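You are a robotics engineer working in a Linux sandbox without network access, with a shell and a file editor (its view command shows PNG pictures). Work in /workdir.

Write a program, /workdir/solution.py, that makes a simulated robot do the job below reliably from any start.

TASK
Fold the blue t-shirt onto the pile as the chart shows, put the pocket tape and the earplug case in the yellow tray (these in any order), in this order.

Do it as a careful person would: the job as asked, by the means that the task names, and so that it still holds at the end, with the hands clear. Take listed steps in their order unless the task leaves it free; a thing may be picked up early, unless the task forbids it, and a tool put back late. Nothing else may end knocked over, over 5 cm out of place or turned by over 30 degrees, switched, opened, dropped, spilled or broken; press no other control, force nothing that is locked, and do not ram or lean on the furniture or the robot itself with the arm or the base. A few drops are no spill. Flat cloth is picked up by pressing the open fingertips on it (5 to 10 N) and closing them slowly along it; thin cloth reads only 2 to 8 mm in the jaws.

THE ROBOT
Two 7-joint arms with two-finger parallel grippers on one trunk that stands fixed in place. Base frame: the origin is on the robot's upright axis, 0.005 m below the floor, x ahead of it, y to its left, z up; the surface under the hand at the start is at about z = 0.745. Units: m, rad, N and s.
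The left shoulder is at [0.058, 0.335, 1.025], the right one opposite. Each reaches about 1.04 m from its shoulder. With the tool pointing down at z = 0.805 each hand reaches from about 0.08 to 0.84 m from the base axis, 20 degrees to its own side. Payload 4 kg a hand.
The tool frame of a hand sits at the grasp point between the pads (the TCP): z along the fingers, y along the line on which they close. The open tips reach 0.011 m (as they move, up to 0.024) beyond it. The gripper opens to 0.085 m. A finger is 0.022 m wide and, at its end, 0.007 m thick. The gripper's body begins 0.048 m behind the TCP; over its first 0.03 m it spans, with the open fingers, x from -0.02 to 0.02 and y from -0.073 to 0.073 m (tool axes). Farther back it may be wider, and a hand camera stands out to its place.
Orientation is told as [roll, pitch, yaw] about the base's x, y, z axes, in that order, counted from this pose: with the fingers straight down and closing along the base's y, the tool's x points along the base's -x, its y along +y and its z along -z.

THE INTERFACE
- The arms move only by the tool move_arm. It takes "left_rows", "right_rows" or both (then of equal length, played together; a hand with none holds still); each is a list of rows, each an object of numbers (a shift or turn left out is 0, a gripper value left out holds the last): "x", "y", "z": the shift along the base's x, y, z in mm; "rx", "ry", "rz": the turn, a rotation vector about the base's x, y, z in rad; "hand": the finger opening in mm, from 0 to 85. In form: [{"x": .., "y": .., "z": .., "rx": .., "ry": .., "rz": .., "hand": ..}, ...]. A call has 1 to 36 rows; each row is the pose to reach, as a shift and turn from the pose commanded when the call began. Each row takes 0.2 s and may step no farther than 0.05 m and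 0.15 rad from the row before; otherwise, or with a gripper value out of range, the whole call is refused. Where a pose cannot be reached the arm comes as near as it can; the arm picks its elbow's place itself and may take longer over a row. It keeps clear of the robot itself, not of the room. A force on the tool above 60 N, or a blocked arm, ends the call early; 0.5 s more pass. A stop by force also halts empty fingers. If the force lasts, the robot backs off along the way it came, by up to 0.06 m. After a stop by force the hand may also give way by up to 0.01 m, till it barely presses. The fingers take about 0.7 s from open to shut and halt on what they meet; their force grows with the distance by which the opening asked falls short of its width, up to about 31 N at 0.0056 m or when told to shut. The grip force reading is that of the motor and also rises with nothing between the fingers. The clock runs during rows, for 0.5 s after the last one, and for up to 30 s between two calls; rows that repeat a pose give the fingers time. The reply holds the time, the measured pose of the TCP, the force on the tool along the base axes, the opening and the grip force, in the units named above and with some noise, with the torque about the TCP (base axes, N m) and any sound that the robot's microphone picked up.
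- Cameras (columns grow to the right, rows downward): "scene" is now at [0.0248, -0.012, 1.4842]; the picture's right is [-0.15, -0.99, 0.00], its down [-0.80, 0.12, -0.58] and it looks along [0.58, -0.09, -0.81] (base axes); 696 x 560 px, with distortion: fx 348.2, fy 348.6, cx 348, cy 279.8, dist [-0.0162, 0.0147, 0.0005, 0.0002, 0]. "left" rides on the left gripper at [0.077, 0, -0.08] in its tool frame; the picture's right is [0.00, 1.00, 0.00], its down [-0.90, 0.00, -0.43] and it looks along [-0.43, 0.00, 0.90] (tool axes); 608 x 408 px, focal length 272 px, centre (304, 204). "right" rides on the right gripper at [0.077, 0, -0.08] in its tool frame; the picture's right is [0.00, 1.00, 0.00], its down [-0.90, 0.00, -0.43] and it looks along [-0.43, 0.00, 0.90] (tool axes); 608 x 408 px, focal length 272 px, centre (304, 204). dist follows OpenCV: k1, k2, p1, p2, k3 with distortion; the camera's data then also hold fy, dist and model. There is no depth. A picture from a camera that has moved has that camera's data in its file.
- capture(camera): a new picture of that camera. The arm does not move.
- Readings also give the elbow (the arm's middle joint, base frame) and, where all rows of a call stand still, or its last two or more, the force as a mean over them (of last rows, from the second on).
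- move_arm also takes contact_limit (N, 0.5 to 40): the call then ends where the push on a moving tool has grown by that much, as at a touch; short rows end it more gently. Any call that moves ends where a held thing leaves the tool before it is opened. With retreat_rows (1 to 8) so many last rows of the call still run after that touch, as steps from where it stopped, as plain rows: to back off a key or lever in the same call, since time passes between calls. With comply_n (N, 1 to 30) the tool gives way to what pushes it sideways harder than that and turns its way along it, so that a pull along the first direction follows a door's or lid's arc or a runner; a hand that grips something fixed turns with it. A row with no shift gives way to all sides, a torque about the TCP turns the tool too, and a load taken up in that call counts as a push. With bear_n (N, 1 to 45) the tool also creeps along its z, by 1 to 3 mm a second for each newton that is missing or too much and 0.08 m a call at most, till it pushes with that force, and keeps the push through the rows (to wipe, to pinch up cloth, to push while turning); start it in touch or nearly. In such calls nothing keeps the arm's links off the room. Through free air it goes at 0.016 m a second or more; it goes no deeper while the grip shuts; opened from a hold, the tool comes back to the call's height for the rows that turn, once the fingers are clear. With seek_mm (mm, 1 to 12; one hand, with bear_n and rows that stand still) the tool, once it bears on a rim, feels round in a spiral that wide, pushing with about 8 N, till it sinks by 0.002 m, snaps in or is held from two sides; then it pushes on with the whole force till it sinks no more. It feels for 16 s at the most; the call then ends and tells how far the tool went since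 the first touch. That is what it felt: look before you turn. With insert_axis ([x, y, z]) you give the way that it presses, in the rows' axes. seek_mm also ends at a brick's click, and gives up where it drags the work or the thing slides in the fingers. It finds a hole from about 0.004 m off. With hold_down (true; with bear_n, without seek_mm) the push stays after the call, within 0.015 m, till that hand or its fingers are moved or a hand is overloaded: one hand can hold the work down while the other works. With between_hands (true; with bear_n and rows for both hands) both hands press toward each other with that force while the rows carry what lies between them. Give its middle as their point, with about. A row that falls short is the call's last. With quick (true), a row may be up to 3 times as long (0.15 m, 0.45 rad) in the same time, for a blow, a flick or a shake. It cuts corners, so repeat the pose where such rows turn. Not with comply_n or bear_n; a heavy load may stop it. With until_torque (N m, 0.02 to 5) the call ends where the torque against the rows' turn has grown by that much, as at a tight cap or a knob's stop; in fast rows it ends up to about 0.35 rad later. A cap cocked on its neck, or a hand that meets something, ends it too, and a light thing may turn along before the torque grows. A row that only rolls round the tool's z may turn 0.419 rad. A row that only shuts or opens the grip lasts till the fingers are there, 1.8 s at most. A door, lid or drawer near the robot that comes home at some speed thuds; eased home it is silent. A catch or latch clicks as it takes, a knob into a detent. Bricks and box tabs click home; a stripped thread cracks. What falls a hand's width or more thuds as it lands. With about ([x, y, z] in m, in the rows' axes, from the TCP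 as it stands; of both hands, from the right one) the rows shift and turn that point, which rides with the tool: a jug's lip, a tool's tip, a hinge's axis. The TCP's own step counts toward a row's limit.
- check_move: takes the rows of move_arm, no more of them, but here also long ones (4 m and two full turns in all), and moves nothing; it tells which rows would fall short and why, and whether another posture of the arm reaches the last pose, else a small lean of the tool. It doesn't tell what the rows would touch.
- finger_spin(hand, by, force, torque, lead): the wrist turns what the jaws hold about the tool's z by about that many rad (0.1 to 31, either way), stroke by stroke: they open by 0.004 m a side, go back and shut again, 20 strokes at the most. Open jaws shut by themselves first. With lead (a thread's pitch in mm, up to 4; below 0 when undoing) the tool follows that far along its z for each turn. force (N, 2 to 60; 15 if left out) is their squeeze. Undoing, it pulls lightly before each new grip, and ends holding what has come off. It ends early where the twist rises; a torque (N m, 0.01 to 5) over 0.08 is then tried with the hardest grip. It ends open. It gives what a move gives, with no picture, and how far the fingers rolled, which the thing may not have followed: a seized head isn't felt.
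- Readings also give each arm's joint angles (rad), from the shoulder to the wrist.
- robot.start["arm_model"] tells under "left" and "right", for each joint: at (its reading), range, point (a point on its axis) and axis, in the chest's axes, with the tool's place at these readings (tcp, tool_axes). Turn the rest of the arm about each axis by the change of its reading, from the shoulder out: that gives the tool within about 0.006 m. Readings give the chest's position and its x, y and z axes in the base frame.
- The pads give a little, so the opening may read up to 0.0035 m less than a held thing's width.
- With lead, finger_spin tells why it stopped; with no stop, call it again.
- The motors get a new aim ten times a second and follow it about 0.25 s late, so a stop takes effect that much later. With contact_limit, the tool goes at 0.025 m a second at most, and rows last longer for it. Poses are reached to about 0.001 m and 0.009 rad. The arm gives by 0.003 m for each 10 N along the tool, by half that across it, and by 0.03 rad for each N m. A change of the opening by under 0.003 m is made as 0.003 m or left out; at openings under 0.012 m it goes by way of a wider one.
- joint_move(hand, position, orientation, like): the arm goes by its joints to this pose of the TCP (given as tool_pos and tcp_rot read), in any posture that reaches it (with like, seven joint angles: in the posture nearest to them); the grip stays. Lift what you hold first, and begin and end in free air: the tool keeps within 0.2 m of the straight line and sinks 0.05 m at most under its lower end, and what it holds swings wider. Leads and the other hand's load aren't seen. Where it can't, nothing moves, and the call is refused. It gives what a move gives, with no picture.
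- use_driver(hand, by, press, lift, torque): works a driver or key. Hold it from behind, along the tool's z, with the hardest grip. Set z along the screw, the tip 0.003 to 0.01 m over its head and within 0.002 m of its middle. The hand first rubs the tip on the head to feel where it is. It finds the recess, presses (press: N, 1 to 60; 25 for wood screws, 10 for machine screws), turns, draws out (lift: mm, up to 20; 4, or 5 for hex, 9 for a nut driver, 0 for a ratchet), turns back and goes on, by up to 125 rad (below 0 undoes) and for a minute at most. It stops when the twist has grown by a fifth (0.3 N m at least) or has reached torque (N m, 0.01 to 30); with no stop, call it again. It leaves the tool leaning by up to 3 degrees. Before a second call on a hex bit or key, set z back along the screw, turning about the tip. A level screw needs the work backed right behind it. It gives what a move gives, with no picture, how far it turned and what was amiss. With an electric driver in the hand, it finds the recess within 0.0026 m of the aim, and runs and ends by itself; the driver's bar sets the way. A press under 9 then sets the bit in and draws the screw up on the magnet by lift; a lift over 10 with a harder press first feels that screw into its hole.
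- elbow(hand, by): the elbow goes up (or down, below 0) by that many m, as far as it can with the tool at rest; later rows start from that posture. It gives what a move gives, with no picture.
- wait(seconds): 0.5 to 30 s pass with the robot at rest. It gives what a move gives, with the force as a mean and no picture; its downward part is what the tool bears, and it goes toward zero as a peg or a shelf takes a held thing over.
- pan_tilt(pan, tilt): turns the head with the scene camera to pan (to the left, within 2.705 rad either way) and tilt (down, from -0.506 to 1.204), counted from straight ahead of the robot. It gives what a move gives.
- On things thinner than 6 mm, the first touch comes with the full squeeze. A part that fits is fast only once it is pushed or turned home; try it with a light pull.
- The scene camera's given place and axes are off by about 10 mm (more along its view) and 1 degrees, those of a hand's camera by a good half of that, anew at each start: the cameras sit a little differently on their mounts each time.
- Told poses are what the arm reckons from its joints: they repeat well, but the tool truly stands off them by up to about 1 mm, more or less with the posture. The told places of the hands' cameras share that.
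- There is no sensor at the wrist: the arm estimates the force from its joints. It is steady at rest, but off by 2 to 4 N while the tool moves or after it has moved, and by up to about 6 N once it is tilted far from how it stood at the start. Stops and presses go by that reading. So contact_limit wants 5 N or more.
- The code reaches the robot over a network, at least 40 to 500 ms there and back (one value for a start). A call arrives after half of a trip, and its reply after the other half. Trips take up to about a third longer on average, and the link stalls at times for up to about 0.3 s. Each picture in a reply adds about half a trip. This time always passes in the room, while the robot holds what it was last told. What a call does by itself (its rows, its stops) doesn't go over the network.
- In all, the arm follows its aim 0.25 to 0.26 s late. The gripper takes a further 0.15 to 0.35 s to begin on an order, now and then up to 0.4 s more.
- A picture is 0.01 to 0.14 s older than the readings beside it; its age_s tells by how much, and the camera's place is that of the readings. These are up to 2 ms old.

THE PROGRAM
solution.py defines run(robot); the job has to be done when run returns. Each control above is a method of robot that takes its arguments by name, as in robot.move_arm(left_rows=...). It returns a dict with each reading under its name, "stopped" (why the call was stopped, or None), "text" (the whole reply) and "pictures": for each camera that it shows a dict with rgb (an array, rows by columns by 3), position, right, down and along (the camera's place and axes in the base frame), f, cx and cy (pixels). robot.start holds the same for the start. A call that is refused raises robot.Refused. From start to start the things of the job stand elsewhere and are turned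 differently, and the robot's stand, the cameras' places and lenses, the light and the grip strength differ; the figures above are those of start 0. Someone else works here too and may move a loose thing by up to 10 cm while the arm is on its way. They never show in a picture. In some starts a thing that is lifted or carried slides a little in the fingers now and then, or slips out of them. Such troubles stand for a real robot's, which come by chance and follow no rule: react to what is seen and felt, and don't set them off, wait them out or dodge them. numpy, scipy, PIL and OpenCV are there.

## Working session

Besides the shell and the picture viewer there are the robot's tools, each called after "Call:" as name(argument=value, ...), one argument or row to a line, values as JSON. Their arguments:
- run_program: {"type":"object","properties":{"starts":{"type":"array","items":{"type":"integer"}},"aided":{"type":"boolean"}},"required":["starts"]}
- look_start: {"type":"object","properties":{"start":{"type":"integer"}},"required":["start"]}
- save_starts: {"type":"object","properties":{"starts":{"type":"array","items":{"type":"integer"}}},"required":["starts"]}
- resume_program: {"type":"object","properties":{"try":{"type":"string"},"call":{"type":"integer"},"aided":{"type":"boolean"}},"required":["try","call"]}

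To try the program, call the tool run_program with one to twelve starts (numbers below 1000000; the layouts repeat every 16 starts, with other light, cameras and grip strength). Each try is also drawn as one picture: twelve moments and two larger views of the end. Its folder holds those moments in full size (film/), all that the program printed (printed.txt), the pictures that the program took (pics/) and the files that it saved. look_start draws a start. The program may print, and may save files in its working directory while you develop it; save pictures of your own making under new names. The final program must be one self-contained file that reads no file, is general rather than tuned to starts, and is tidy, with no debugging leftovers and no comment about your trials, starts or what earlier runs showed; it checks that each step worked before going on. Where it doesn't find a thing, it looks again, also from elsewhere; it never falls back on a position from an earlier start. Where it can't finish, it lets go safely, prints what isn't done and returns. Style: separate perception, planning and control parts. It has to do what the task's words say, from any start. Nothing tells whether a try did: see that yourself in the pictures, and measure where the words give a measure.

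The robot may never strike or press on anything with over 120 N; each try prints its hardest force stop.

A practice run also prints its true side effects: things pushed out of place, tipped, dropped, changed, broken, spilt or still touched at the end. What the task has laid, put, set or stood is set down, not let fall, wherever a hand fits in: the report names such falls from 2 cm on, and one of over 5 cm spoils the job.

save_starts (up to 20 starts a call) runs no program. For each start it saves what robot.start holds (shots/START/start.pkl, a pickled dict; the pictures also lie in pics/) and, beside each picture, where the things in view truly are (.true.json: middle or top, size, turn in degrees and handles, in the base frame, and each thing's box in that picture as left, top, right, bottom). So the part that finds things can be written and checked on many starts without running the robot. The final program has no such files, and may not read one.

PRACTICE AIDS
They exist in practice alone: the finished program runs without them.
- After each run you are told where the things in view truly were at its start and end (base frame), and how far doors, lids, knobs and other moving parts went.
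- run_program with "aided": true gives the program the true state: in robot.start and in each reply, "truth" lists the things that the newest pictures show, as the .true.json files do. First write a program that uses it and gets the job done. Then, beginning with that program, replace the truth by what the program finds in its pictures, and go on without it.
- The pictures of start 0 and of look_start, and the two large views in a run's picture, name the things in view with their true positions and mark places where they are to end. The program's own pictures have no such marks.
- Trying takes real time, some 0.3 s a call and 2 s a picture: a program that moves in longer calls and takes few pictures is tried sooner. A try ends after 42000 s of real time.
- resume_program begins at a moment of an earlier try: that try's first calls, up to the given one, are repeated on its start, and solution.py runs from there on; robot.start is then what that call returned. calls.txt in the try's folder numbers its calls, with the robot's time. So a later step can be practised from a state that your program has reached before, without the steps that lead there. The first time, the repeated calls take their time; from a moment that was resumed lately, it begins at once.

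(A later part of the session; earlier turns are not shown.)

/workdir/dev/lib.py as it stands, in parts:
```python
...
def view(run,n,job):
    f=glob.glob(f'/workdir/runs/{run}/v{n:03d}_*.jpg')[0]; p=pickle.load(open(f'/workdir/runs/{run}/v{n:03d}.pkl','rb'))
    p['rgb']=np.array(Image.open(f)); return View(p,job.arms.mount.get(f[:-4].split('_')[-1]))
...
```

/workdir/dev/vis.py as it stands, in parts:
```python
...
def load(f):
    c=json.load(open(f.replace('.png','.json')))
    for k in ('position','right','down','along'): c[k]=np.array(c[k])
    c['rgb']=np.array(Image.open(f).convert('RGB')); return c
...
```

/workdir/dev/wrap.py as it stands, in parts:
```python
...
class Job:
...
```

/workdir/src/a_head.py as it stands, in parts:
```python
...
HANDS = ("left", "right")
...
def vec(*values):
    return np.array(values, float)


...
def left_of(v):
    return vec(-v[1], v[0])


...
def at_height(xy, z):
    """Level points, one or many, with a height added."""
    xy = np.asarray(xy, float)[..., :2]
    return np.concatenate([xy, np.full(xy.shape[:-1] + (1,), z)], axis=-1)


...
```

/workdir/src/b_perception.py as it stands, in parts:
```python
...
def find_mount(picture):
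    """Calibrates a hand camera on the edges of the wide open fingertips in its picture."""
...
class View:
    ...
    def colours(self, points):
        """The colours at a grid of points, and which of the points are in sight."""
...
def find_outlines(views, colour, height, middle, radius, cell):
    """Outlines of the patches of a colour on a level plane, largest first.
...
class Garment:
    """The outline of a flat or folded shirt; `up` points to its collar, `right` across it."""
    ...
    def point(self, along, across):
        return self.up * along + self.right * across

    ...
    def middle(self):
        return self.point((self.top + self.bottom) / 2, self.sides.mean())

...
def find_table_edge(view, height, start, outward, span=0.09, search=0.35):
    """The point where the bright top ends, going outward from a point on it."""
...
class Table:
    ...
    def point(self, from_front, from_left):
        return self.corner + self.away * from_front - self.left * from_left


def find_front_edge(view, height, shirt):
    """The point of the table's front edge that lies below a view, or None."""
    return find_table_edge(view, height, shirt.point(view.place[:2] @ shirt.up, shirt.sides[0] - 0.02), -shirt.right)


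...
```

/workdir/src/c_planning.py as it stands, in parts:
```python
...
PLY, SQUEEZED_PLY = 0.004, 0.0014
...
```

```bash
cd /workdir && cat src/f_job.py
```

```text
# ======================================================================================
# The job: each step looks, plans, acts and checks
# ======================================================================================

class TrayWork:
    """Handles the tray and the two small things, with the left hand."""

    def __init__(self, arms, scene):
        self.arms, self.scene, self.reach = arms, scene, arms.reach["left"]
        self.tray_home = None

    def make_room(self):
        """Sets the tray and the small things behind the lane in which the shirt is folded."""
        scene, table = self.scene, self.scene.table
        behind = scene.lane()[1] + 0.065
        self.slide_tray(table.point(behind + 0.15, 0.085), [hull(scene.shirt.outline)])
        for thing in sorted((TAPE, CASE), key=lambda t: -table.from_front(scene.boxes[t].middle)):
            self.park(thing, behind)

    def park(self, thing, from_front):
        scene, table = self.scene, self.scene.table
        for _ in range(5):
            closing = self.pick_up(thing)
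            spot = parking_place(scene.boxes[thing], closing, table, from_front, scene.footprints(thing))
            self.put_down(thing, spot.middle, table.away, 0.0)
            if np.linalg.norm(scene.locate(thing).middle - spot.middle) < 0.015:
                return
        raise Unfinished(f"the {thing.name} could not be set aside")

    def fill_tray(self):
        """Brings the tray back to its place and lays the two things in it, one at each end."""
        scene = self.scene
        self.arms.rest("right")
        if self.tray_home is not None:
            scene.locate(TAPE)
            scene.locate(CASE)
            self.slide_tray(self.tray_home)
        for _ in range(8):
            tray = scene.locate(TRAY)
            thing = next((t for t in (TAPE, CASE) if not lies_in_tray(scene.locate(t), tray)), None)
            if thing is None:
                return
            along = tray.along * np.sign(tray.along @ scene.table.away)
            self.pick_up(thing)
            self.put_down(thing, tray.middle + along * (0.034 if thing == CASE else -0.034), left_of(along), TRAY_FLOOR)
        raise Unfinished(f"the {thing.name} does not come to lie in the tray")

    def pick_up(self, thing):
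        """Grips a thing where it lies; gives the line along which the fingers closed."""
        arms, scene = self.arms, self.scene
        for _ in range(5):
            box = scene.locate(thing)
            closing = choose_closing(box, scene.footprints(thing))
            size = np.ptp(box.corners() @ closing)
            grip = Pose(at_height(box.middle, scene.ground + 0.005 - tip_shortening(size)),
                        self.reach.heading_along(box.middle, left_of(closing)), min(OPEN, size + 0.02))
            arms.travel({"left": grip.moved(up=0.05, opening=OPEN)})
            close = find_thing(arms.view("left"), thing, scene.ground, box.middle, 0.1, tolerance=0.6)
            if not close or np.linalg.norm(close.middle - box.middle) > 0.008:
                continue
            grip = grip.moved(closing * ((close.middle - box.middle) @ closing))
            if arms.follow({"left": [grip.moved(up=0.04), grip]}, step=0.005, contact_limit=8):
                arms.set_opening("left", size - 0.012)
                if arms.width("left") > size - 0.009:
                    return closing
                arms.set_opening("left", grip.opening)
        raise Unfinished(f"the {thing.name} could not be gripped")

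    def put_down(self, thing, place, closing, floor):
        """Carries the held thing low to a place and sets it down; if that is blocked, back where it was."""
        arms = self.arms
        start, opening = arms.pose["left"], arms.width("left") + 0.014
        end = replace(start, tip=at_height(place, start.tip[2] + floor),
                      heading=self.reach.heading_along(place, left_of(closing)))
        carried = start.tip[2] + TRAY.height + 0.009
        for goal in (end, start):
            path = [replace(pose, tip=at_height(pose.tip, carried)) for pose in (arms.pose["left"], goal)]
            if not arms.follow({"left": path}, step=0.03):
                break
            arms.follow({"left": [goal.moved(up=-0.002)]}, step=0.004, contact_limit=6)
            if arms.tip("left")[2] < goal.tip[2] + 0.014:
                break
        arms.set_opening("left", opening)
        self.scene.boxes[thing] = replace(self.scene.boxes[thing], middle=arms.tip("left")[:2])

    def slide_tray(self, target, cloth=()):
        """Slides the tray by its wall to a place, round the other things."""
        arms, scene = self.arms, self.scene
        for _ in range(6):
            tray = scene.locate(TRAY)
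            if np.linalg.norm(tray.middle - target) < 0.012:
                return
            route = sliding_route(tray, target, scene.table, [*scene.footprints(TRAY), *cloth])
            grip = tray_grip(self.reach, tray, route, scene.ground)
            arms.travel({"left": grip.moved(up=0.03)})
            if not arms.follow({"left": [grip]}, step=0.005, contact_limit=8):
                continue
            arms.set_opening("left", 0.0)
            if TRAY_WALL / 3 < arms.width("left") < TRAY_WALL * 2:
                if self.tray_home is None:
                    self.tray_home = tray.middle
                held = arms.pose["left"]
                path = [held.moved(place - tray.middle, 0.002) for place in [tray.middle] + route]
                arms.follow({"left": path + [held.moved(target - tray.middle)]}, step=0.02)
                scene.boxes[TRAY] = replace(tray, middle=tray.middle + (arms.tip("left") - held.tip)[:2])
            arms.set_opening("left", grip.opening)
        raise Unfinished("the tray could not be moved")


class ShirtWork:
    """Folds the shirt as the chart shows and turns it over onto the pile, with both hands."""

    def __init__(self, arms, scene):
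        self.arms, self.scene = arms, scene
        self.pile_home = None

    def fold_near_side(self):
        shirt = self.scene.shirt
        middle = (shirt.neck() + shirt.sides.mean()) / 2
        remaining = shirt.sides[1] - middle + self.scene.pile.width / 2 + 0.004
        self.fold(NEAR_SIDE, remaining, {"left": 2, "right": 2}, roundness=1.45, into_lane=True)

    def fold_far_side(self):
        self.slide_shirt(margin=0.135, leftmost=0.29, plies=1)
        self.fold(FAR_SIDE, self.scene.pile.width + 0.007, {"left": 3, "right": 2}, roundness=1.45)

    def fold_hem_up(self):
        shirt = self.slide_shirt(margin=0.003, leftmost=0.39, plies=2)
        shoulders = min(shirt.top_at(shirt.sides[0] + 0.02), shirt.top_at(shirt.sides[1] - 0.02))
        self.fold(HEM, shirt.top - (shirt.bottom + shoulders - 0.008) / 2, {"left": 4, "right": 4}, roundness=1.25)

    def fold(self, edge, remaining, landing_plies, roundness, into_lane=False):
        """Folds an edge in till so much of the shirt remains; a corner left behind is fetched again."""
        arms, scene = self.arms, self.scene
        for _ in range(5):
            shirt = scene.shirt
            normal, crease = shirt.point(*edge.outward), crease_of(shirt, edge, remaining)
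            hands = hands_needed(shirt, edge, crease)
            if not hands:
                if abs(shirt.edge(*edge.outward) - crease) > 0.04:
                    break
                return
            draw = self.distance_to_lane(crease) if into_lane and len(hands) == 2 else 0.0
            bites, starts = self.pinch(edge, hands)
            if bites:
                heights = {h: scene.ground + landing_plies[h] * PLY for h in hands}
                paths = {h: fold_path(arms.reach[h], starts[h].moved(normal * draw), bites[h], normal, crease + draw,
                                      heights[h] + 0.004, roundness) for h in hands}
                if self.lift(bites, starts, {h: paths[h][1] for h in hands}, normal * draw):
                    arms.move({h: paths[h][2:] for h in hands}, step=0.04)
                    self.release(bites, {h: mirrored(bites[h].outward, normal) for h in hands}, heights)
            middle = shirt.middle() + normal * (crease + draw - remaining / 2 - shirt.middle() @ normal)
            scene.measure_shirt(middle, 2 * edge.plies)
        raise Unfinished(f"the {edge.name} could not be folded")

    def distance_to_lane(self, crease):
        """How far the shirt has to be drawn toward the robot for its near crease to lie in the lane."""
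        shirt = self.scene.shirt
        ends = np.array([shirt.point(along, -crease) for along in (shirt.bottom, shirt.top)])
        return max(0.0, self.scene.table.from_front(ends).min() - self.scene.lane()[0])

    def pinch(self, edge, hands):
        """Takes the corners of an edge; gives the bites and the poses in which they shut, or nothing."""
        arms, scene = self.arms, self.scene
        wanted = {h: choose_bite(arms.reach[h], scene.shirt, edge, h, scene.ground) for h in hands}
        above = {h: wanted[h].open_pose(arms.reach[h], scene.ground).moved(up=0.06, opening=OPEN) for h in hands}
        if edge.crossed_arms and len(hands) == 2:
            arms.travel({"right": above["right"]}, WIDE_SWIVEL)
            arms.travel({"left": above["left"]})
        else:
            arms.travel(above)
        held, starts = {}, {}
        for deeper in (0.0, 0.008, 0.016):
            bites = {h: scene.refit(h, replace(wanted[h], depth=edge.depth + deeper)) for h in hands if h not in held}
            poses = {h: bite and bite.open_pose(arms.reach[h], scene.ground) for h, bite in bites.items()}
            if not all(poses.values()):
                break
            starts.update(self.scoop(bites, poses))
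            missed = {h: bite for h, bite in bites.items() if not bite.fills(arms.width(h))}
            held.update({h: bite for h, bite in bites.items() if h not in missed})
            if not missed:
                return held, starts
            self.lay_back(missed, starts)
            arms.move({h: [above[h]] for h in missed})
        if held:
            self.lay_back(held, starts)
        return None, None

    def scoop(self, bites, poses):
        """Presses the open fingertips down, shuts them along the table and lifts a little."""
        arms = self.arms
        arms.move({h: [pose.moved(up=up) for up in (0.04, 0.02, 0.01, 0.0)] for h, pose in poses.items()})
        arms.press(bites, 7)
        arms.move({h: bite.closing_path(arms.pose[h]) for h, bite in bites.items()}, bear_n=7)
        shut = {hand: arms.pose[hand] for hand in bites}
        arms.squeeze(bites)
        arms.move({h: [pose.moved(up=0.015)] for h, pose in shut.items()}, step=0.008)
        arms.squeeze(bites)
        return shut

    def lift(self, bites, starts, goals, draw):
        """Raises the gripped edge and draws the shirt along; if a corner slips, lays it back and tells so."""
        arms = self.arms
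        arrived = arms.follow({h: [goal.moved(-draw), goal] for h, goal in goals.items()}, step=0.035)
        if arrived and all(bite.fills(arms.width(h) * 1.4) for h, bite in bites.items()):
            return True
        hand = next(iter(bites))
        share = np.clip((arms.tip(hand) - starts[hand].tip)[:2] @ draw / (draw @ draw + 1e-9), 0, 1)
        self.lay_back(bites, {h: start.moved(draw * share) for h, start in starts.items()})
        return False

    def lay_back(self, bites, starts):
        self.arms.move({h: [starts[h].moved(up=bite.plies * PLY)] for h, bite in bites.items()}, step=0.02)
        self.release(bites, {h: bite.outward for h, bite in bites.items()},
                     {h: self.scene.ground + bite.plies * PLY for h, bite in bites.items()})

    def release(self, bites, directions, heights):
        arms = self.arms
        arms.move({h: smoothing_path(arms.reach[h], arms.pose[h], directions[h], bite, heights[h])
                   for h, bite in bites.items()}, step=0.02)

    def slide_shirt(self, margin, leftmost, plies):
        """Draws the shirt lengthwise till its collar is at y = `leftmost`, or `margin` from the table's end."""
        scene, table = self.scene, self.scene.table
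        for tolerance in (0.015, 0.02, 0.04):
            shirt = scene.shirt
            collar = shirt.point(shirt.top, (shirt.neck() + centroid(shirt.outline) @ shirt.right) / 2)
            distance = min(table.from_left(collar) - margin, leftmost - collar[1])
            if abs(distance) < tolerance:
                return shirt
            shift = table.left * distance
            if distance > 0:
                self.arms.drag("left", collar - shirt.up * 0.045, scene.ground + PLY, shift, 0.06)
            else:
                height = scene.ground + (plies + 1) * PLY
                self.arms.drag("right", shirt.bottom_middle() + shirt.up * 0.04, height, shift, OPEN)
            scene.measure_shirt(shirt.middle() + shift, plies)
        raise Unfinished("the shirt does not slide")

    def draw_pile_near(self):
        """Slides the pile next to the folded shirt, where both hands reach it."""
        scene, table = self.scene, self.scene.table
        shirt = self.slide_shirt(margin=0.003, leftmost=0.25, plies=4)
        self.arms.rest("left")
        self.pile_home = pile = scene.measure_pile(scene.pile.middle())
        for _ in range(3):
            shift = table.left * (table.from_left(pile.outline).min() - table.from_left(shirt.outline).max() - 0.06)
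            shift -= table.away * (table.from_front(pile.outline).min() - max(0.01, scene.lane()[0] - 0.025))
            if np.linalg.norm(shift) < 0.025:
                return
            self.arms.drag("right", pile.middle() + unit(shift) * 0.07, scene.pile_top + 0.002, shift, OPEN)
            pile = scene.measure_pile(pile.middle() + shift)
        raise Unfinished("the pile does not slide")

    def turn_onto_pile(self):
        arms, scene, pile = self.arms, self.scene, self.scene.pile
        for _ in range(3):
            bites, starts = self.pinch(SHOULDERS, HANDS)
            if bites:
                paths = {h: turn_over_path(starts[h], scene.shirt, pile, scene.pile_top) for h in HANDS}
                if self.lift(bites, starts, {h: paths[h][0] for h in HANDS}, np.zeros(2)):
                    arms.move({h: paths[h][1:] for h in HANDS}, step=0.035)
                    self.release(bites, dict.fromkeys(HANDS, pile.up), dict.fromkeys(HANDS, scene.pile_top + 4 * PLY))
                    return self.check_stack(pile)
            scene.measure_shirt(scene.shirt.middle(), 4)
        raise Unfinished("the folded shirt could not be lifted")

    def check_stack(self, pile):
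        """The shirt has to show its print and to add next to nothing to the pile's outline."""
        self.arms.rest("left")
        stack = self.scene.measure_pile(pile.middle(), 4)
        if max(stack.length - pile.length, stack.width - pile.width) > 0.025:
            raise Unfinished("the shirt does not lie square on the pile")
        if not shows_print(self.arms.view("right"), stack, self.scene.pile_top + 4 * PLY):
            raise Unfinished("the shirt does not lie print up")

    def push_pile_back(self):
        arms, scene, home = self.arms, self.scene, self.pile_home
        if home is None:
            return
        arms.rest("left")
        pile = scene.measure_pile(scene.pile.middle(), 4)
        for _ in range(3):
            if (home.middle() - pile.middle()) @ pile.right > 0.02:
                start, end = (pushing_pose(arms.reach["right"], place, scene.ground) for place in (pile, home))
                arms.travel({"right": start.moved(-pile.right * 0.03)})
                arms.follow({"right": [start, end]}, step=0.018)
                arms.follow({"right": [arms.pose["right"].moved(-home.right * 0.03, 0.005)]})
                pile = scene.measure_pile(arms.tip("right")[:2] + home.right * (home.width / 2 + 0.04), 4)
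        if np.linalg.norm(home.middle() - pile.middle()) > 0.04:
            raise Unfinished("the pile is not back in its place")


def attempt(aim, steps, arms, scene):
    """Runs steps in turn; if one fails, sets down what is held and says what is not done."""
    try:
        for step in steps:
            step()
        return True
    except (Unfinished, arms.robot.Refused) as trouble:
        print(f"Not done: {aim}: {trouble}.")
        arms.let_go(scene.ground)
        return False


def run(robot):
    arms = Arms(robot)
    scene = Scene(arms)
    tray, shirt = TrayWork(arms, scene), ShirtWork(arms, scene)
    folding = [tray.make_room, shirt.fold_near_side, shirt.fold_far_side, shirt.fold_hem_up,
               shirt.draw_pile_near, shirt.turn_onto_pile]
    if attempt("folding the shirt and filling the tray", [scene.survey], arms, scene):
        attempt("folding the shirt onto the pile", folding, arms, scene)
        attempt("putting the pile back", [shirt.push_pile_back], arms, scene)
        attempt("putting the tape and the case in the tray", [tray.fill_tray], arms, scene)
    attempt("taking the hands clear", [lambda: arms.rest(*HANDS)], arms, scene)
```

```bash
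cd /workdir && ls runs | tail -20; ls runs/018_start6 runs/018_start6/pics; cat dev/lib.py; cat dev/build.py; cat dev/sub.py; cat dev/rep.py; cat dev/h_scan.py; ls dev
```

```text
008_start4
009_start0
010_start0
010_start12
010_start5
011_start0
011_start12
011_start5
012_start0
013_start0
014_start0
015_start0
016_start0
017_start0
018_start12
018_start2
018_start3
018_start6
018_start7
018_start8
runs/018_start6:
calls.txt
film
film.png
log.txt
pics
printed.txt
solution.py
v003.pkl
v003_s0_scene.jpg
v005.pkl
v005_s0_right.jpg
v012.pkl
v012_s0_left.jpg
v013.pkl
v013_s0_right.jpg
v015.pkl
v015_s0_left.jpg
v016.pkl
v016_s0_right.jpg
v018.pkl
v018_s0_left.jpg
v019.pkl
v019_s0_right.jpg
v021.pkl
v021_s0_left.jpg
v022.pkl
v022_s0_right.jpg
v024.pkl
v024_s0_left.jpg
v025.pkl
v025_s0_right.jpg
v027.pkl
v027_s0_left.jpg
v028.pkl
v028_s0_right.jpg
v029.pkl
v029_s0_left.jpg
v030.pkl
v030_s0_right.jpg
v031.pkl
v031_s0_scene.jpg

runs/018_start6/pics:
000_left.json
000_left.png
000_right.json
000_right.png
000_scene.json
000_scene.png
005_scene.json
005_scene.png
007_right.json
007_right.png
017_left.json
017_left.png
018_right.json
018_right.png
020_left.json
020_left.png
021_right.json
021_right.png
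024_left.json
024_left.png
025_right.json
025_right.png
027_left.json
027_left.png
028_right.json
028_right.png
031_left.json
031_left.png
032_right.json
032_right.png
034_left.json
034_left.png
035_right.json
035_right.png
036_left.json
036_left.png
037_right.json
037_right.png
038_scene.json
038_scene.png
import sys,glob,types,pickle,json,os,re
from PIL import Image
_m=types.ModuleType('sol'); sys.modules['sol']=_m
exec(''.join(open(f).read() for f in sorted(glob.glob('/workdir/src/*.py'))),_m.__dict__)
exec('class Job: pass',_m.__dict__)
globals().update({k:v for k,v in _m.__dict__.items() if not k.startswith('__')})
np.set_printoptions(precision=3,suppress=True,linewidth=170)
def state(run,i=None):
    fs=sorted(glob.glob(f'/workdir/runs/{run}/state{i or "*"}_*.pkl'),key=lambda f:int(re.search(r'state(\d+)',f)[1]))
    return pickle.load(open(fs[-1],'rb'))
def view(run,n,job):
    f=glob.glob(f'/workdir/runs/{run}/v{n:03d}_*.jpg')[0]; p=pickle.load(open(f'/workdir/runs/{run}/v{n:03d}.pkl','rb'))
    p['rgb']=np.array(Image.open(f)); return View(p,job.arms.mount.get(f[:-4].split('_')[-1]))
def topview(v,z,mid,r,cell=0.001,lines=()):
    s=np.arange(r,-r,-cell); g=at_height(np.stack(np.meshgrid(s,s,indexing='ij'),-1)+mid,z)
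    im=v.colours(g)[0].astype(np.uint8).copy()
    for pts,col in lines: cv2.polylines(im,[np.round(((mid+r-pts)/cell)[:,::-1]).astype(np.int32)],True,col,1)
    return im
def save(ims,cols,f='/tmp/a.png'):
    while len(ims)%cols: ims.append(ims[0]*0)
    Image.fromarray(np.vstack([np.hstack(ims[i:i+cols]) for i in range(0,len(ims),cols)])).save(f)
def sweep(views,mid,z0,r=0.22,cell=0.0012,lo=-0.01,hi=0.065,dz=0.0015,win=15):
    s=np.arange(r,-r,-cell); xy=np.stack(np.meshgrid(s,s,indexing='ij'),-1)+mid
    zs=np.arange(lo,hi,dz); costs=[]
    for z in zs:
        g=at_height(xy,z0+z); L=[];W=[]
        for v in views:
            c,seen=v.colours(g); l=np.log(c.sum(-1)+20); L.append(np.clip(l-cv2.GaussianBlur(l,(0,0),4),-0.06,0.06)); W.append(seen.astype(np.float32))
        L=np.array(L);W=np.array(W); n=W.sum(0); m=(L*W).sum(0)/np.maximum(n,1)
        costs.append(cv2.GaussianBlur((((L-m)**2)*W).sum(0)+1e-5,(0,0),win/2.5)/cv2.GaussianBlur((L*L*W).sum(0)*np.maximum(n-1,0)/np.maximum(n,1)+1e-5,(0,0),win/2.5))
    H=zs[np.argmin(costs,0)]
    rgb=views[0].colours(np.dstack([xy,z0+H]))[0]
    return H,rgb,np.min(costs,0)
def heat(H,rgb,txt=''):
    im=cv2.applyColorMap(np.clip(H/0.05*255,0,255).astype(np.uint8),cv2.COLORMAP_TURBO)[...,::-1].copy()
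    blue=is_blue(*np.moveaxis(rgb,-1,0)); im[~blue]=0
    inner=ndimage.binary_erosion(ndimage.binary_fill_holes(blue),iterations=6)
    cv2.putText(im,txt+' med %.0f p99 %.0f'%(np.median(H[inner])*1e3,np.percentile(H[inner],99)*1e3),(3,15),0,0.5,(255,255,255))
    return im
def scans(run,job):
    out=[]
    for m in re.finditer(r'SCAN (\d+) \[\s*(\S+)\s+(\S+?)\s*\] (\S+)',open(f'/workdir/runs/{run}/log.txt').read()):
        vs=[view(run,int(f.split('/v')[-1][:3]),job) for f in sorted(glob.glob(f'/workdir/runs/{run}/v*_h{m[1]}_*.jpg'))]
        mid=vec(float(m[2]),float(m[3])); H,rgb,c=sweep(vs,mid,float(m[4])); out.append((topview(vs[0],float(m[4])+0.02,mid,0.22,0.0012),heat(H,rgb,run[4:]+' '+m[1])))
    return out
"""build.py final | dev FIRST LAST [state.pkl|-] [hook.py ...]"""
import sys,glob,base64,zlib
src=''.join(open(f).read() for f in sorted(glob.glob('/workdir/src/*.py')))
if sys.argv[1]=='dev':
    st=None
    if len(sys.argv)>4 and sys.argv[4]!='-': st=base64.b64encode(zlib.compress(open(sys.argv[4],'rb').read())).decode()
    src+=open('/workdir/dev/wrap.py').read()+f'\nFIRST,LAST={sys.argv[2]},{sys.argv[3]}\nSTATE={st!r}\n'
    for f in sys.argv[5:]: src+=open(f).read()
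compile(src,'solution.py','exec'); open('/workdir/solution.py','w').write(src)
def sub(p,*pairs):
    p='/workdir/src/'+p; s=open(p).read()
    for a,b in pairs:
        if isinstance(a,tuple):
            i=s.index(a[0]); j=s.index(a[1],i) if a[1] else len(s); s=s[:i]+b+s[j:]
        else:
            assert s.count(a)==1,(a,s.count(a)); s=s.replace(a,b)
    open(p,'w').write(s)
"""rep.py RUNPREFIX: stage pictures and final measures"""
exec(open('/workdir/dev/lib.py').read())
rows=[]
for d in sorted(glob.glob(f'/workdir/runs/{sys.argv[1]}*')):
    run=d.split('/')[-1]
    if len(sys.argv)>2 and run.split('start')[1] not in sys.argv[2:]: continue
    if not glob.glob(d+'/state*'): continue
    j=state(run); ims=[]; N=300
    for i in (3,4):
        try:
            s=state(run,i+1).scene; f=sorted(glob.glob(d+f'/v*_s{i}_left.jpg'))[-1]
            v=view(run,int(f.split('/v')[-1][:3]),j); v.rgb=np.clip(v.rgb*1.4,0,255)
            im=topview(v,s.ground+0.01,s.shirt.middle(),0.37 if i==3 else 0.22,0.001)
            im=cv2.resize(im,(N,N),interpolation=cv2.INTER_AREA); cv2.putText(im,f'{run[4:]} L {s.shirt.length:.3f} W {s.shirt.width:.3f}',(3,15),0,0.5,(255,0,0)); ims.append(im)
        except IndexError: ims.append(np.zeros((N,N,3),np.uint8))
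    sc=scans(run,j)
    if sc:
        f=sorted(glob.glob(d+f'/v*_s6_right.jpg'))[-1]; s=state(run,7).scene; v=view(run,int(f.split('/v')[-1][:3]),j); v.rgb=np.clip(v.rgb*1.4,0,255)
        ims+=[cv2.resize(x,(N,N),interpolation=cv2.INTER_AREA) for x in (topview(v,s.pile_top+0.015,s.pile.middle(),0.22),sc[0][1])]
    else: ims+=[np.zeros((N,N,3),np.uint8)]*2
    rows+=ims
save(rows,4)
def scan(job,spy,hand,mid,z):
    tag=spy.tag; spy.k+=1; spy.tag=f'h{spy.k}'
    for d in ((0,0),(0.07,0.02),(-0.01,0.075),(-0.03,-0.05)):
        job.arms.travel({hand:viewing_pose(at_height(mid+d+vec(-0.03,0),z+0.34),lean=0.4)}); job.arms.view(hand)
    spy.tag=tag; spy.say('SCAN',spy.k,mid,z)
def after(job,spy,i):
    if i==6: scan(job,spy,'right',job.scene.pile.middle(),job.scene.pile_top)
base.py
build.py
clear.py
common.py
e1.py
e2.py
e3.py
h_film.py
h_g2.py
h_grip.py
h_scan.py
h_x.py
kin.py
lib.py
mont.py
pinches.py
rep.py
sub.py
vis.py
wrap.py
```

```bash
cd /workdir && cat dev/wrap.py; cat dev/mont.py; cat dev/pinches.py; python3 dev/mont.py /tmp/a.png 2 608 runs/018_start6/v012_s0_left.jpg runs/018_start6/v013_s0_right.jpg runs/018_start8/v01[0-9]_s0_left.jpg runs/018_start8/v01[0-3]_s0_right.jpg; ls runs/018_start8/*.jpg; cat runs/018_start6/log.txt | cut -c1-200 | head -50
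```

```text
# ---------------- development wrapper ----------------
import pickle, time, traceback, base64, zlib, os
np.set_printoptions(precision=3, suppress=True, linewidth=200)
class Spy:
    def __init__(s, robot):
        s._r=robot; s.start=robot.start; s.Refused=robot.Refused; s.n=0; s.t0=time.time(); s.truth={}; s.log=open('log.txt','w'); s.k=0; s.tag=''
    def say(s,*a): print(*a,file=s.log,flush=True)
    def __getattr__(s,name):
        def f(**kw):
            try: r=getattr(s._r,name)(**kw)
            except Exception as e: s.say('REFUSED',name,e); raise
            s.n+=1
            for t in r.get('truth',[]):
                if 'centre' in t: s.truth[t['name']+(str(t['foot_top_z'][0]>s.ground+0.01) if t['name'].startswith('folded') else '')]=t
            if name=='capture':
                s.say(f'{s.n} capture',kw['camera'])
                p=r['pictures'][kw['camera']]
                cv2.imwrite(f"v{s.n:03d}_{s.tag}_{kw['camera']}.jpg",p['rgb'][...,::-1],[1,97])
                pickle.dump({k:v for k,v in p.items() if k!='rgb'},open(f"v{s.n:03d}.pkl",'wb'))
            else:
                odd=[l for l in r['text'].split('\n') if not l.startswith(('left_','right_','time','chest','head','left joints','right joints','truth'))]
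                s.say(f"{s.n} {name} t={r['time']} real={time.time()-s.t0:.0f}",{k:(len(v) if k.endswith('rows') else v) for k,v in kw.items() if k not in('position','orientation','like')},*odd)
                for h in HANDS:
                    if h+'_rows' in kw or kw.get('hand')==h: s.say('     ',h[0],r[h+'_tool_pos'],'F',r[h+'_force'],'w',r[h+'_width'],'g',r[h+'_grip_force'],'q',np.round(r[h+'_joint angles'],1))
            return r
        return f
class Job:
    def __init__(s,robot):
        s.arms=Arms(robot); s.scene=Scene(s.arms); s.tray=TrayWork(s.arms,s.scene); s.work=ShirtWork(s.arms,s.scene)
    def end(s): s.arms.rest(*HANDS)
    def steps(s):
        w=s.work
        return [s.scene.survey,s.tray.make_room,w.fold_near_side,w.fold_far_side,w.fold_hem_up,w.draw_pile_near,w.turn_onto_pile,w.push_pile_back,s.tray.fill_tray,s.end]
    def __getstate__(s): return {k:v for k,v in s.__dict__.items() if k!='steps'}
def describe(job,spy):
    sc=job.scene
    for k in ('shirt','pile'):
        g=getattr(sc,k,None)
        if g is not None: spy.say(f'  seen {k}: middle',g.middle(),f'dir {np.degrees(bearing(g.up)):.1f} L {g.length:.3f} W {g.width:.3f} neckoff {g.neck()-g.sides.mean():.3f}')
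    spy.say('  ground',sc.ground,sc.pile_top,sc.table)
    for k,t in spy.truth.items(): spy.say('  true',k,{a:b for a,b in t.items() if a not in('name','box')})
def film(job,spy,cams=('left','right','scene')):
    for c in cams: spy.capture(camera=c)
def run(robot):
    spy=Spy(robot); spy.ground=0.74
    if STATE:
        job=pickle.loads(zlib.decompress(base64.b64decode(STATE))); job.arms.robot=spy
        job.arms.reading=spy.wait(seconds=0.5); spy.ground=job.scene.ground
    else: job=Job(spy)
    hook(job,spy)
    steps=job.steps()
    for i,step in list(enumerate(steps))[FIRST:LAST]:
        spy.tag=f's{i}'; spy.say('=== STEP',i,step.__name__)
        try: step(); after(job,spy,i)
        except Exception as e:
            spy.say(traceback.format_exc()); print('FAILED in',step.__name__,repr(e)); film(job,spy); describe(job,spy); break
        spy.ground=job.scene.ground; describe(job,spy)
        job.arms.robot=None; rd=job.arms.reading; job.arms.reading=None
        pickle.dump(job,open(f'state{i+1}_call{spy.n}.pkl','wb')); job.arms.robot=spy; job.arms.reading=rd
    print('real',round(time.time()-spy.t0))
def after(job,spy,i): pass
def hook(job,spy): pass
import sys,types
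if __name__ not in sys.modules or getattr(sys.modules[__name__],'Job',None) is not Job:
    pass
_m=types.ModuleType('sol'); sys.modules['sol']=_m
for _k,_v in list(globals().items()):
    if isinstance(_v,(type,types.FunctionType)) and _v.__module__==__name__: _v.__module__='sol'; setattr(_m,_k,_v)
import sys
from PIL import Image, ImageDraw
out=sys.argv[1]; cols=int(sys.argv[2]); W=int(sys.argv[3]); fs=sys.argv[4:]
ims=[]
for f in fs:
    crop=None
    if '@' in f: f,c=f.split('@'); crop=tuple(map(int,c.split(',')))
    im=Image.open(f).convert('RGB')
    if crop: im=im.crop(crop)
    im=im.resize((W,int(im.height*W/im.width)),Image.LANCZOS)
    ImageDraw.Draw(im).text((3,3),f.split('/')[-1],fill=(255,255,0))
    ims.append(im)
rows=[ims[i:i+cols] for i in range(0,len(ims),cols)]
M=Image.new('RGB',(W*cols,sum(max(i.height for i in r) for r in rows)))
y=0
for r in rows:
    for j,i in enumerate(r): M.paste(i,(j*W,y))
    y+=max(i.height for i in r)
M.save(out)
import re,sys,glob
for f in sorted(glob.glob(f'/workdir/runs/{sys.argv[1]}*/log.txt')):
    calls=[];step=''
    for l in open(f):
        if l.startswith('=== STEP'): step=l.split()[2]
        m=re.match(r'(\d+) (move_arm|wait) t=(\S+) real=\S+ (.*)',l)
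        if m: calls.append(dict(n=m[1],t=float(m[3]),a=m[4],s=step,h={}))
        m=re.match(r'\s+([lr]) \[.*?, .*?, (.*?)\] F .* w (\S+) g (\S+)',l)
        if m and calls: calls[-1]['h'][m[1]]=(float(m[3])*1e3,float(m[4]),float(m[2]))
    for i,c in enumerate(calls):
        if 'bear_n' in c['a'] and i and any(c['h'][h][0]<15<calls[i-1]['h'].get(h,(0,))[0] for h in c['h']):
            print(f.split('/')[-2],'s'+c['s'],c['n'],'dt %.1f'%(c['t']-calls[i-1]['t']),*[h+' dz %.1f '%((c['h'][h][2]-calls[i-1]['h'][h][2])*1e3)+' > '.join('%.1f/%.0f'%d['h'][h][:2] for d in calls[i:i+4] if h in d['h'] and d['h'][h][0]<14)+' |' for h in c['h']])
runs/018_start8/v003_s0_scene.jpg
runs/018_start8/v006_s0_right.jpg
runs/018_start8/v014_s0_left.jpg
runs/018_start8/v015_s0_right.jpg
runs/018_start8/v017_s0_left.jpg
runs/018_start8/v018_s0_right.jpg
runs/018_start8/v023_s0_left.jpg
runs/018_start8/v024_s0_right.jpg
runs/018_start8/v026_s0_left.jpg
runs/018_start8/v027_s0_right.jpg
runs/018_start8/v029_s0_left.jpg
runs/018_start8/v030_s0_right.jpg
runs/018_start8/v032_s0_left.jpg
runs/018_start8/v033_s0_right.jpg
runs/018_start8/v034_s0_left.jpg
runs/018_start8/v035_s0_right.jpg
runs/018_start8/v036_s0_scene.jpg
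=== STEP 0 survey
1 joint_move t=8.7 real=7 {'hand': 'left'}
      l [0.3895, 0.53, 1.0689] F [-1.4, -1.1, -2.4] w 0.0852 g 0.0 q [-1.4  0.4 -1.3  1.6  0.4  1.5  0.1]
2 joint_move t=16.2 real=13 {'hand': 'right'}
      r [0.3897, -0.53, 1.0694] F [-1.7, -0.1, -1.2] w 0.0852 g 0.0 q [-1.4  0.4 -1.3  1.6  0.4  1.5  0.1]
3 capture scene
4 move_arm t=18.5 real=15 {'right_rows': 6}
      r [0.3341, -0.3408, 1.0505] F [0.1, -0.8, -1.6] w 0.0852 g 0.0 q [-2.1  0.3 -2.3  2.   0.3  1.1 -0.3]
5 capture right
6 move_arm t=21.1 real=18 {'right_rows': 6}
      r [0.3939, -0.337, 0.8739] F [-1.5, 1.1, -1.4] w 0.0 g 17.9 q [-2.5 -0.5 -2.2  2.1 -0.5  0.9  0.7]
7 joint_move t=26.1 real=22 {'hand': 'right'}
      r [0.3936, -0.3368, 0.8739] F [-0.5, 0.7, -1.3] w 0.0 g 17.8 q [-0.8  0.6 -1.1  2.1  0.7  0.9 -0.7]
8 move_arm t=27.4 real=24 {'right_rows': 3}
      r [0.3922, -0.3369, 0.8086] F [-1.5, -0.6, -0.5] w 0.0 g 17.7 q [-0.7  0.7 -0.9  2.2  0.9  0.7 -0.8]
9 move_arm t=31.2 real=27 {'right_rows': 22, 'contact_limit': 6} stopped in row 16 (right hand): the force on the tool changed by as much as was asked; the commanded pose now lies on the row's line, a
      r [0.393, -0.3374, 0.7553] F [0.9, -1.0, 1.0] w 0.0 g 17.6 q [-0.6  0.8 -0.7  2.2  1.1  0.6 -1. ]
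10 move_arm t=35.5 real=30 {'left_rows': 14, 'right_rows': 14}
      l [0.3308, 0.0484, 1.0921] F [-0.9, -0.2, 0.5] w 0.0852 g 0.1 q [-1.6 -0.1 -2.5  1.7  0.2  1.2 -0.9]
      r [0.352, -0.412, 1.0924] F [0.1, 0.7, 0.1] w 0.0852 g 0.0 q [-2.   0.5 -2.2  1.9  0.5  1.3 -0.3]
11 joint_move t=40.9 real=34 {'hand': 'left'}
      l [0.3298, 0.0476, 1.0926] F [-0.9, 1.5, -0.5] w 0.0852 g 0.1 q [-0.1  0.4 -1.5  1.7  0.7  1.4 -1.5]
12 capture left
13 capture right
14 move_arm t=43.6 real=37 {'left_rows': 8, 'right_rows': 8}
      l [0.6382, 0.0475, 1.0604] F [-1.4, 0.2, -0.5] w 0.0852 g 0.0 q [ 0.   0.7 -1.1  1.5  1.4  1.1 -1.5]
      r [0.661, -0.4124, 1.0597] F [-0.3, -0.2, 1.0] w 0.0852 g 0.1 q [-1.   0.5 -1.1  1.7  0.8  0.5 -0.5]
15 capture left
16 capture right
17 move_arm t=47.6 real=41 {'left_rows': 10, 'right_rows': 10}
      l [0.271, 0.0478, 1.1311] F [-2.9, -0.5, -1.6] w 0.0852 g 0.1 q [-0.2  0.2 -1.7  1.6  0.5  1.5 -1.5]
      r [0.2922, -0.4116, 1.1322] F [0.2, -1.2, -1.0] w 0.0852 g 0.0 q [-2.2  0.6 -2.5  1.9  0.5  1.5 -0.3]
18 capture left
19 capture right
20 move_arm t=51.6 real=45 {'left_rows': 10, 'right_rows': 10}
      l [0.6372, 0.0463, 1.062] F [-0.2, 0.5, -1.0] w 0.0852 g 0.1 q [ 0.   0.7 -1.1  1.5  1.4  1.1 -1.4]
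      r [0.66, -0.4122, 1.0606] F [1.7, 0.9, -0.2] w 0.0852 g 0.0 q [-0.9  0.5 -1.1  1.7  0.8  0.5 -0.5]
21 capture left
22 capture right
23 move_arm t=54.9 real=49 {'left_rows': 7, 'right_rows': 7}
      l [0.3808, 0.0484, 1.0513] F [-0.6, 0.1, 0.0] w 0.0852 g 0.1 q [-0.1  0.5 -1.4  1.7  0.8  1.3 -1.5]
      r [0.4028, -0.4116, 1.0518] F [1.4, 0.0, -0.3] w 0.0852 g 0.1 q [-1.8  0.4 -1.9  1.9  0.4  1.  -0.2]
24 capture left
25 capture right
26 move_arm t=58.2 real=52 {'left_rows': 7, 'right_rows': 7}
      l [0.6383, 0.0475, 1.0597] F [-1.0, -2.2, -1.6] w 0.0852 g 0.1 q [ 0.   0.7 -1.1  1.5  1.4  1.1 -1.5]
      r [0.6591, -0.4128, 1.0607] F [-0.4, 1.2, -0.2] w 0.0852 g 0.2 q [-0.9  0.5 -1.1  1.7  0.8  0.5 -0.5]
27 capture left
28 capture right
Traceback (most recent call last):Traceback (most recent call last):
  File "/workdir/dev/mont.py", line 8, in <module>
    im=Image.open(f).convert('RGB')
       ~~~~~~~~~~^^^
FileNotFoundError: [Errno 2] No such file or directory: 'runs/018_start8/v01[0-3]_s0_right.jpg'
```

View /tmp/a.png

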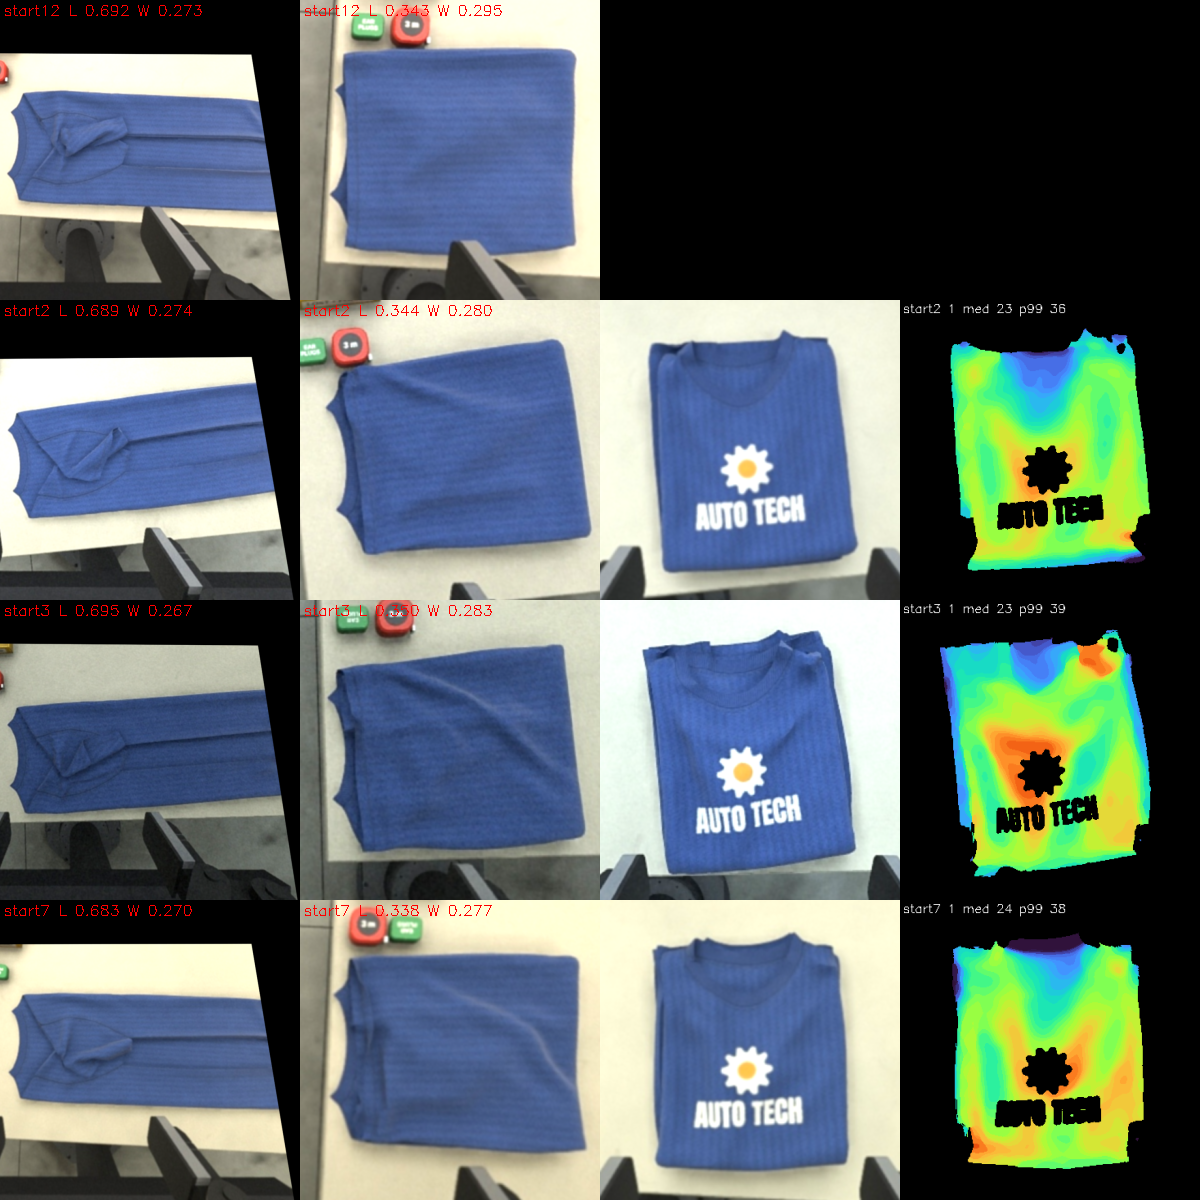

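```bash
cd /workdir && python3 dev/mont.py /tmp/a.png 2 608 runs/018_start6/v012_s0_left.jpg runs/018_start6/v013_s0_right.jpg runs/018_start8/v014_s0_left.jpg runs/018_start8/v015_s0_right.jpg; tail -12 runs/018_start6/log.txt | cut -c1-250;  tail -12 runs/018_start8/log.txt | cut -c1-250
```

```text
29 capture left
30 capture right
31 capture scene
  seen shirt: middle [ 0.733 -0.168] dir 91.5 L 0.692 W 0.491 neckoff -0.001
  ground 0.731300095999872 None None
  true blue t-shirt {'centre': [0.732, -0.153, 0.734], 'corners': [[1.1, 0.029, 0.734], [0.356, 0.012, 0.734], [0.492, -0.526, 0.734], [0.989, -0.514, 0.734]], 'top_z': 0.738, 'own_corners': [[0.989, -0.514, 0.734], [0.492, -0.526, 0.734], [0.366, 0.
  true pocket tape {'centre': [0.396, 0.403, 0.745], 'size': [0.055, 0.05, 0.026], 'yaw': 95.0, 'tilt': 0, 'foot_top_z': [0.732, 0.758]}
  true earplug case {'centre': [0.382, 0.235, 0.742], 'size': [0.046, 0.034, 0.02], 'yaw': -47.0, 'tilt': 0, 'foot_top_z': [0.732, 0.752]}
  true yellow tray {'centre': [0.527, 0.267, 0.747], 'size': [0.13, 0.16, 0.03], 'yaw': -89.0, 'tilt': 0, 'foot_top_z': [0.732, 0.762]}
  true folded t-shirtTrue {'centre': [0.573, -0.737, 0.761], 'size': [0.286, 0.372, 0.02], 'yaw': -88.0, 'tilt': 0, 'foot_top_z': [0.751, 0.771]}
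  true folded t-shirtFalse {'centre': [0.591, -0.744, 0.741], 'size': [0.286, 0.372, 0.02], 'yaw': -91.0, 'tilt': 0, 'foot_top_z': [0.728, 0.753]}

34 capture left
35 capture right
36 capture scene
  seen shirt: middle [ 0.66  -0.291] dir 84.7 L 0.694 W 0.488 neckoff 0.007
  ground 0.7439017879581994 None None
  true blue t-shirt {'centre': [0.668, -0.274, 0.746], 'corners': [[1.054, -0.136, 0.746], [0.313, -0.068, 0.746], [0.387, -0.618, 0.746], [0.882, -0.663, 0.746]], 'top_z': 0.75, 'own_corners': [[0.882, -0.663, 0.746], [0.387, -0.618, 0.746], [0.324,
  true pocket tape {'centre': [0.405, 0.045, 0.757], 'size': [0.055, 0.05, 0.026], 'yaw': -56.0, 'tilt': 0, 'foot_top_z': [0.744, 0.77]}
  true earplug case {'centre': [0.422, 0.3, 0.754], 'size': [0.046, 0.034, 0.02], 'yaw': -6.0, 'tilt': 0, 'foot_top_z': [0.744, 0.764]}
  true folded t-shirtTrue {'centre': [0.506, -0.815, 0.773], 'size': [0.286, 0.372, 0.02], 'yaw': -89.0, 'tilt': 0, 'foot_top_z': [0.764, 0.783]}
  true folded t-shirtFalse {'centre': [0.522, -0.816, 0.753], 'size': [0.286, 0.372, 0.02], 'yaw': -92.0, 'tilt': 0, 'foot_top_z': [0.74, 0.766]}
  true yellow tray {'centre': [0.512, 0.166, 0.759], 'size': [0.13, 0.16, 0.03], 'yaw': -95.0, 'tilt': 0, 'foot_top_z': [0.744, 0.774]}
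```

View /tmp/a.png

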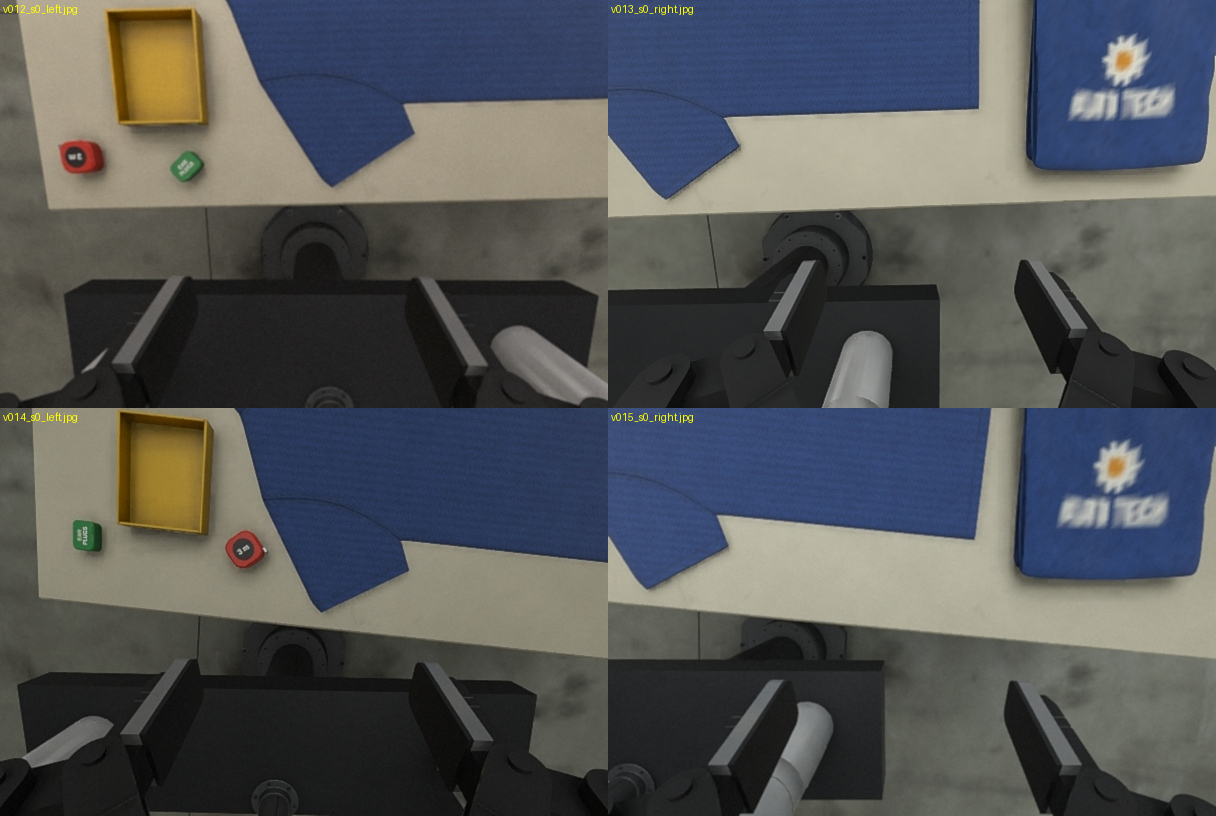

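```bash
cd /workdir && cat > /tmp/t.py <<'E'
exec(open('/workdir/dev/lib.py').read())
def pic(run,name):
    p=json.load(open(f'runs/{run}/pics/{name}.json')); p['rgb']=np.array(Image.open(f'runs/{run}/pics/{name}.png').convert('RGB')); return p
for run,ns,g,mid in (('018_start6',(12,13,15,16),0.7313,vec(0.733,-0.168)),('018_start8',(14,15,17,18),0.7439,vec(0.66,-0.29))):
    st=pickle.load(open(f'shots/{run.split("start")[1]}/start.pkl','rb'))
    j=Job(); j.arms=Job(); j.arms.mount={h:find_mount(st['pictures'][h]) for h in HANDS}
    vs=[view(run,n,j) for n in ns]
    sh=Garment(find_outlines(vs,is_blue,g+PLY,mid,0.6,0.002)[0])
    print(run,sh.middle(),[find_front_edge(v,g,sh) for v in vs[:2]],find_table_edge(vs[0], g, sh.point(sh.top + 0.05, sh.sides[0] + 0.1), sh.up, 0.15))
    print(sh.point(sh.top + 0.05, sh.sides[0] + 0.1))
    for span in (0.15,0.1,0.05):
      steps, offsets = np.arange(0, 0.35, 0.002), np.linspace(-span, span, 40); outward=sh.up; start=sh.point(sh.top + 0.05, sh.sides[0] + 0.1)
      line = offsets[:, None] * (left_of(outward))
      rgb, seen = vs[0].colours(at_height(start + steps[:, None, None] * outward + line, g))
      print(seen.mean(1)[::10])
E
python3 /tmp/t.py
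```

```text
018_start6 [ 0.733 -0.169] [array([0.318, 0.045]), array([ 0.332, -0.41 ])] None
[0.578 0.222]
[0.675 0.675 0.675 0.675 0.675 0.675 0.675 0.675 0.7   0.7   0.7   0.7   0.7   0.7   0.7   0.45  0.1   0.   ]
[0.775 0.775 0.775 0.775 0.775 0.775 0.775 0.775 0.775 0.775 0.775 0.8   0.8   0.8   0.8   0.425 0.    0.   ]
[1.   1.   1.   1.   1.   1.   1.   1.   1.   1.   1.   1.   1.   1.   1.   0.35 0.   0.  ]
018_start8 [ 0.66  -0.291] [array([ 0.28 , -0.042]), array([ 0.232, -0.505])] None
[0.552 0.117]
[0.725 0.7   0.7   0.7   0.675 0.675 0.675 0.675 0.65  0.65  0.65  0.65  0.625 0.625 0.625 0.6   0.    0.   ]
[0.825 0.8   0.8   0.8   0.775 0.775 0.75  0.75  0.75  0.725 0.725 0.7   0.7   0.675 0.675 0.675 0.    0.   ]
[1.    1.    1.    1.    1.    1.    1.    1.    0.975 0.95  0.925 0.925 0.9   0.875 0.85  0.825 0.    0.   ]
```

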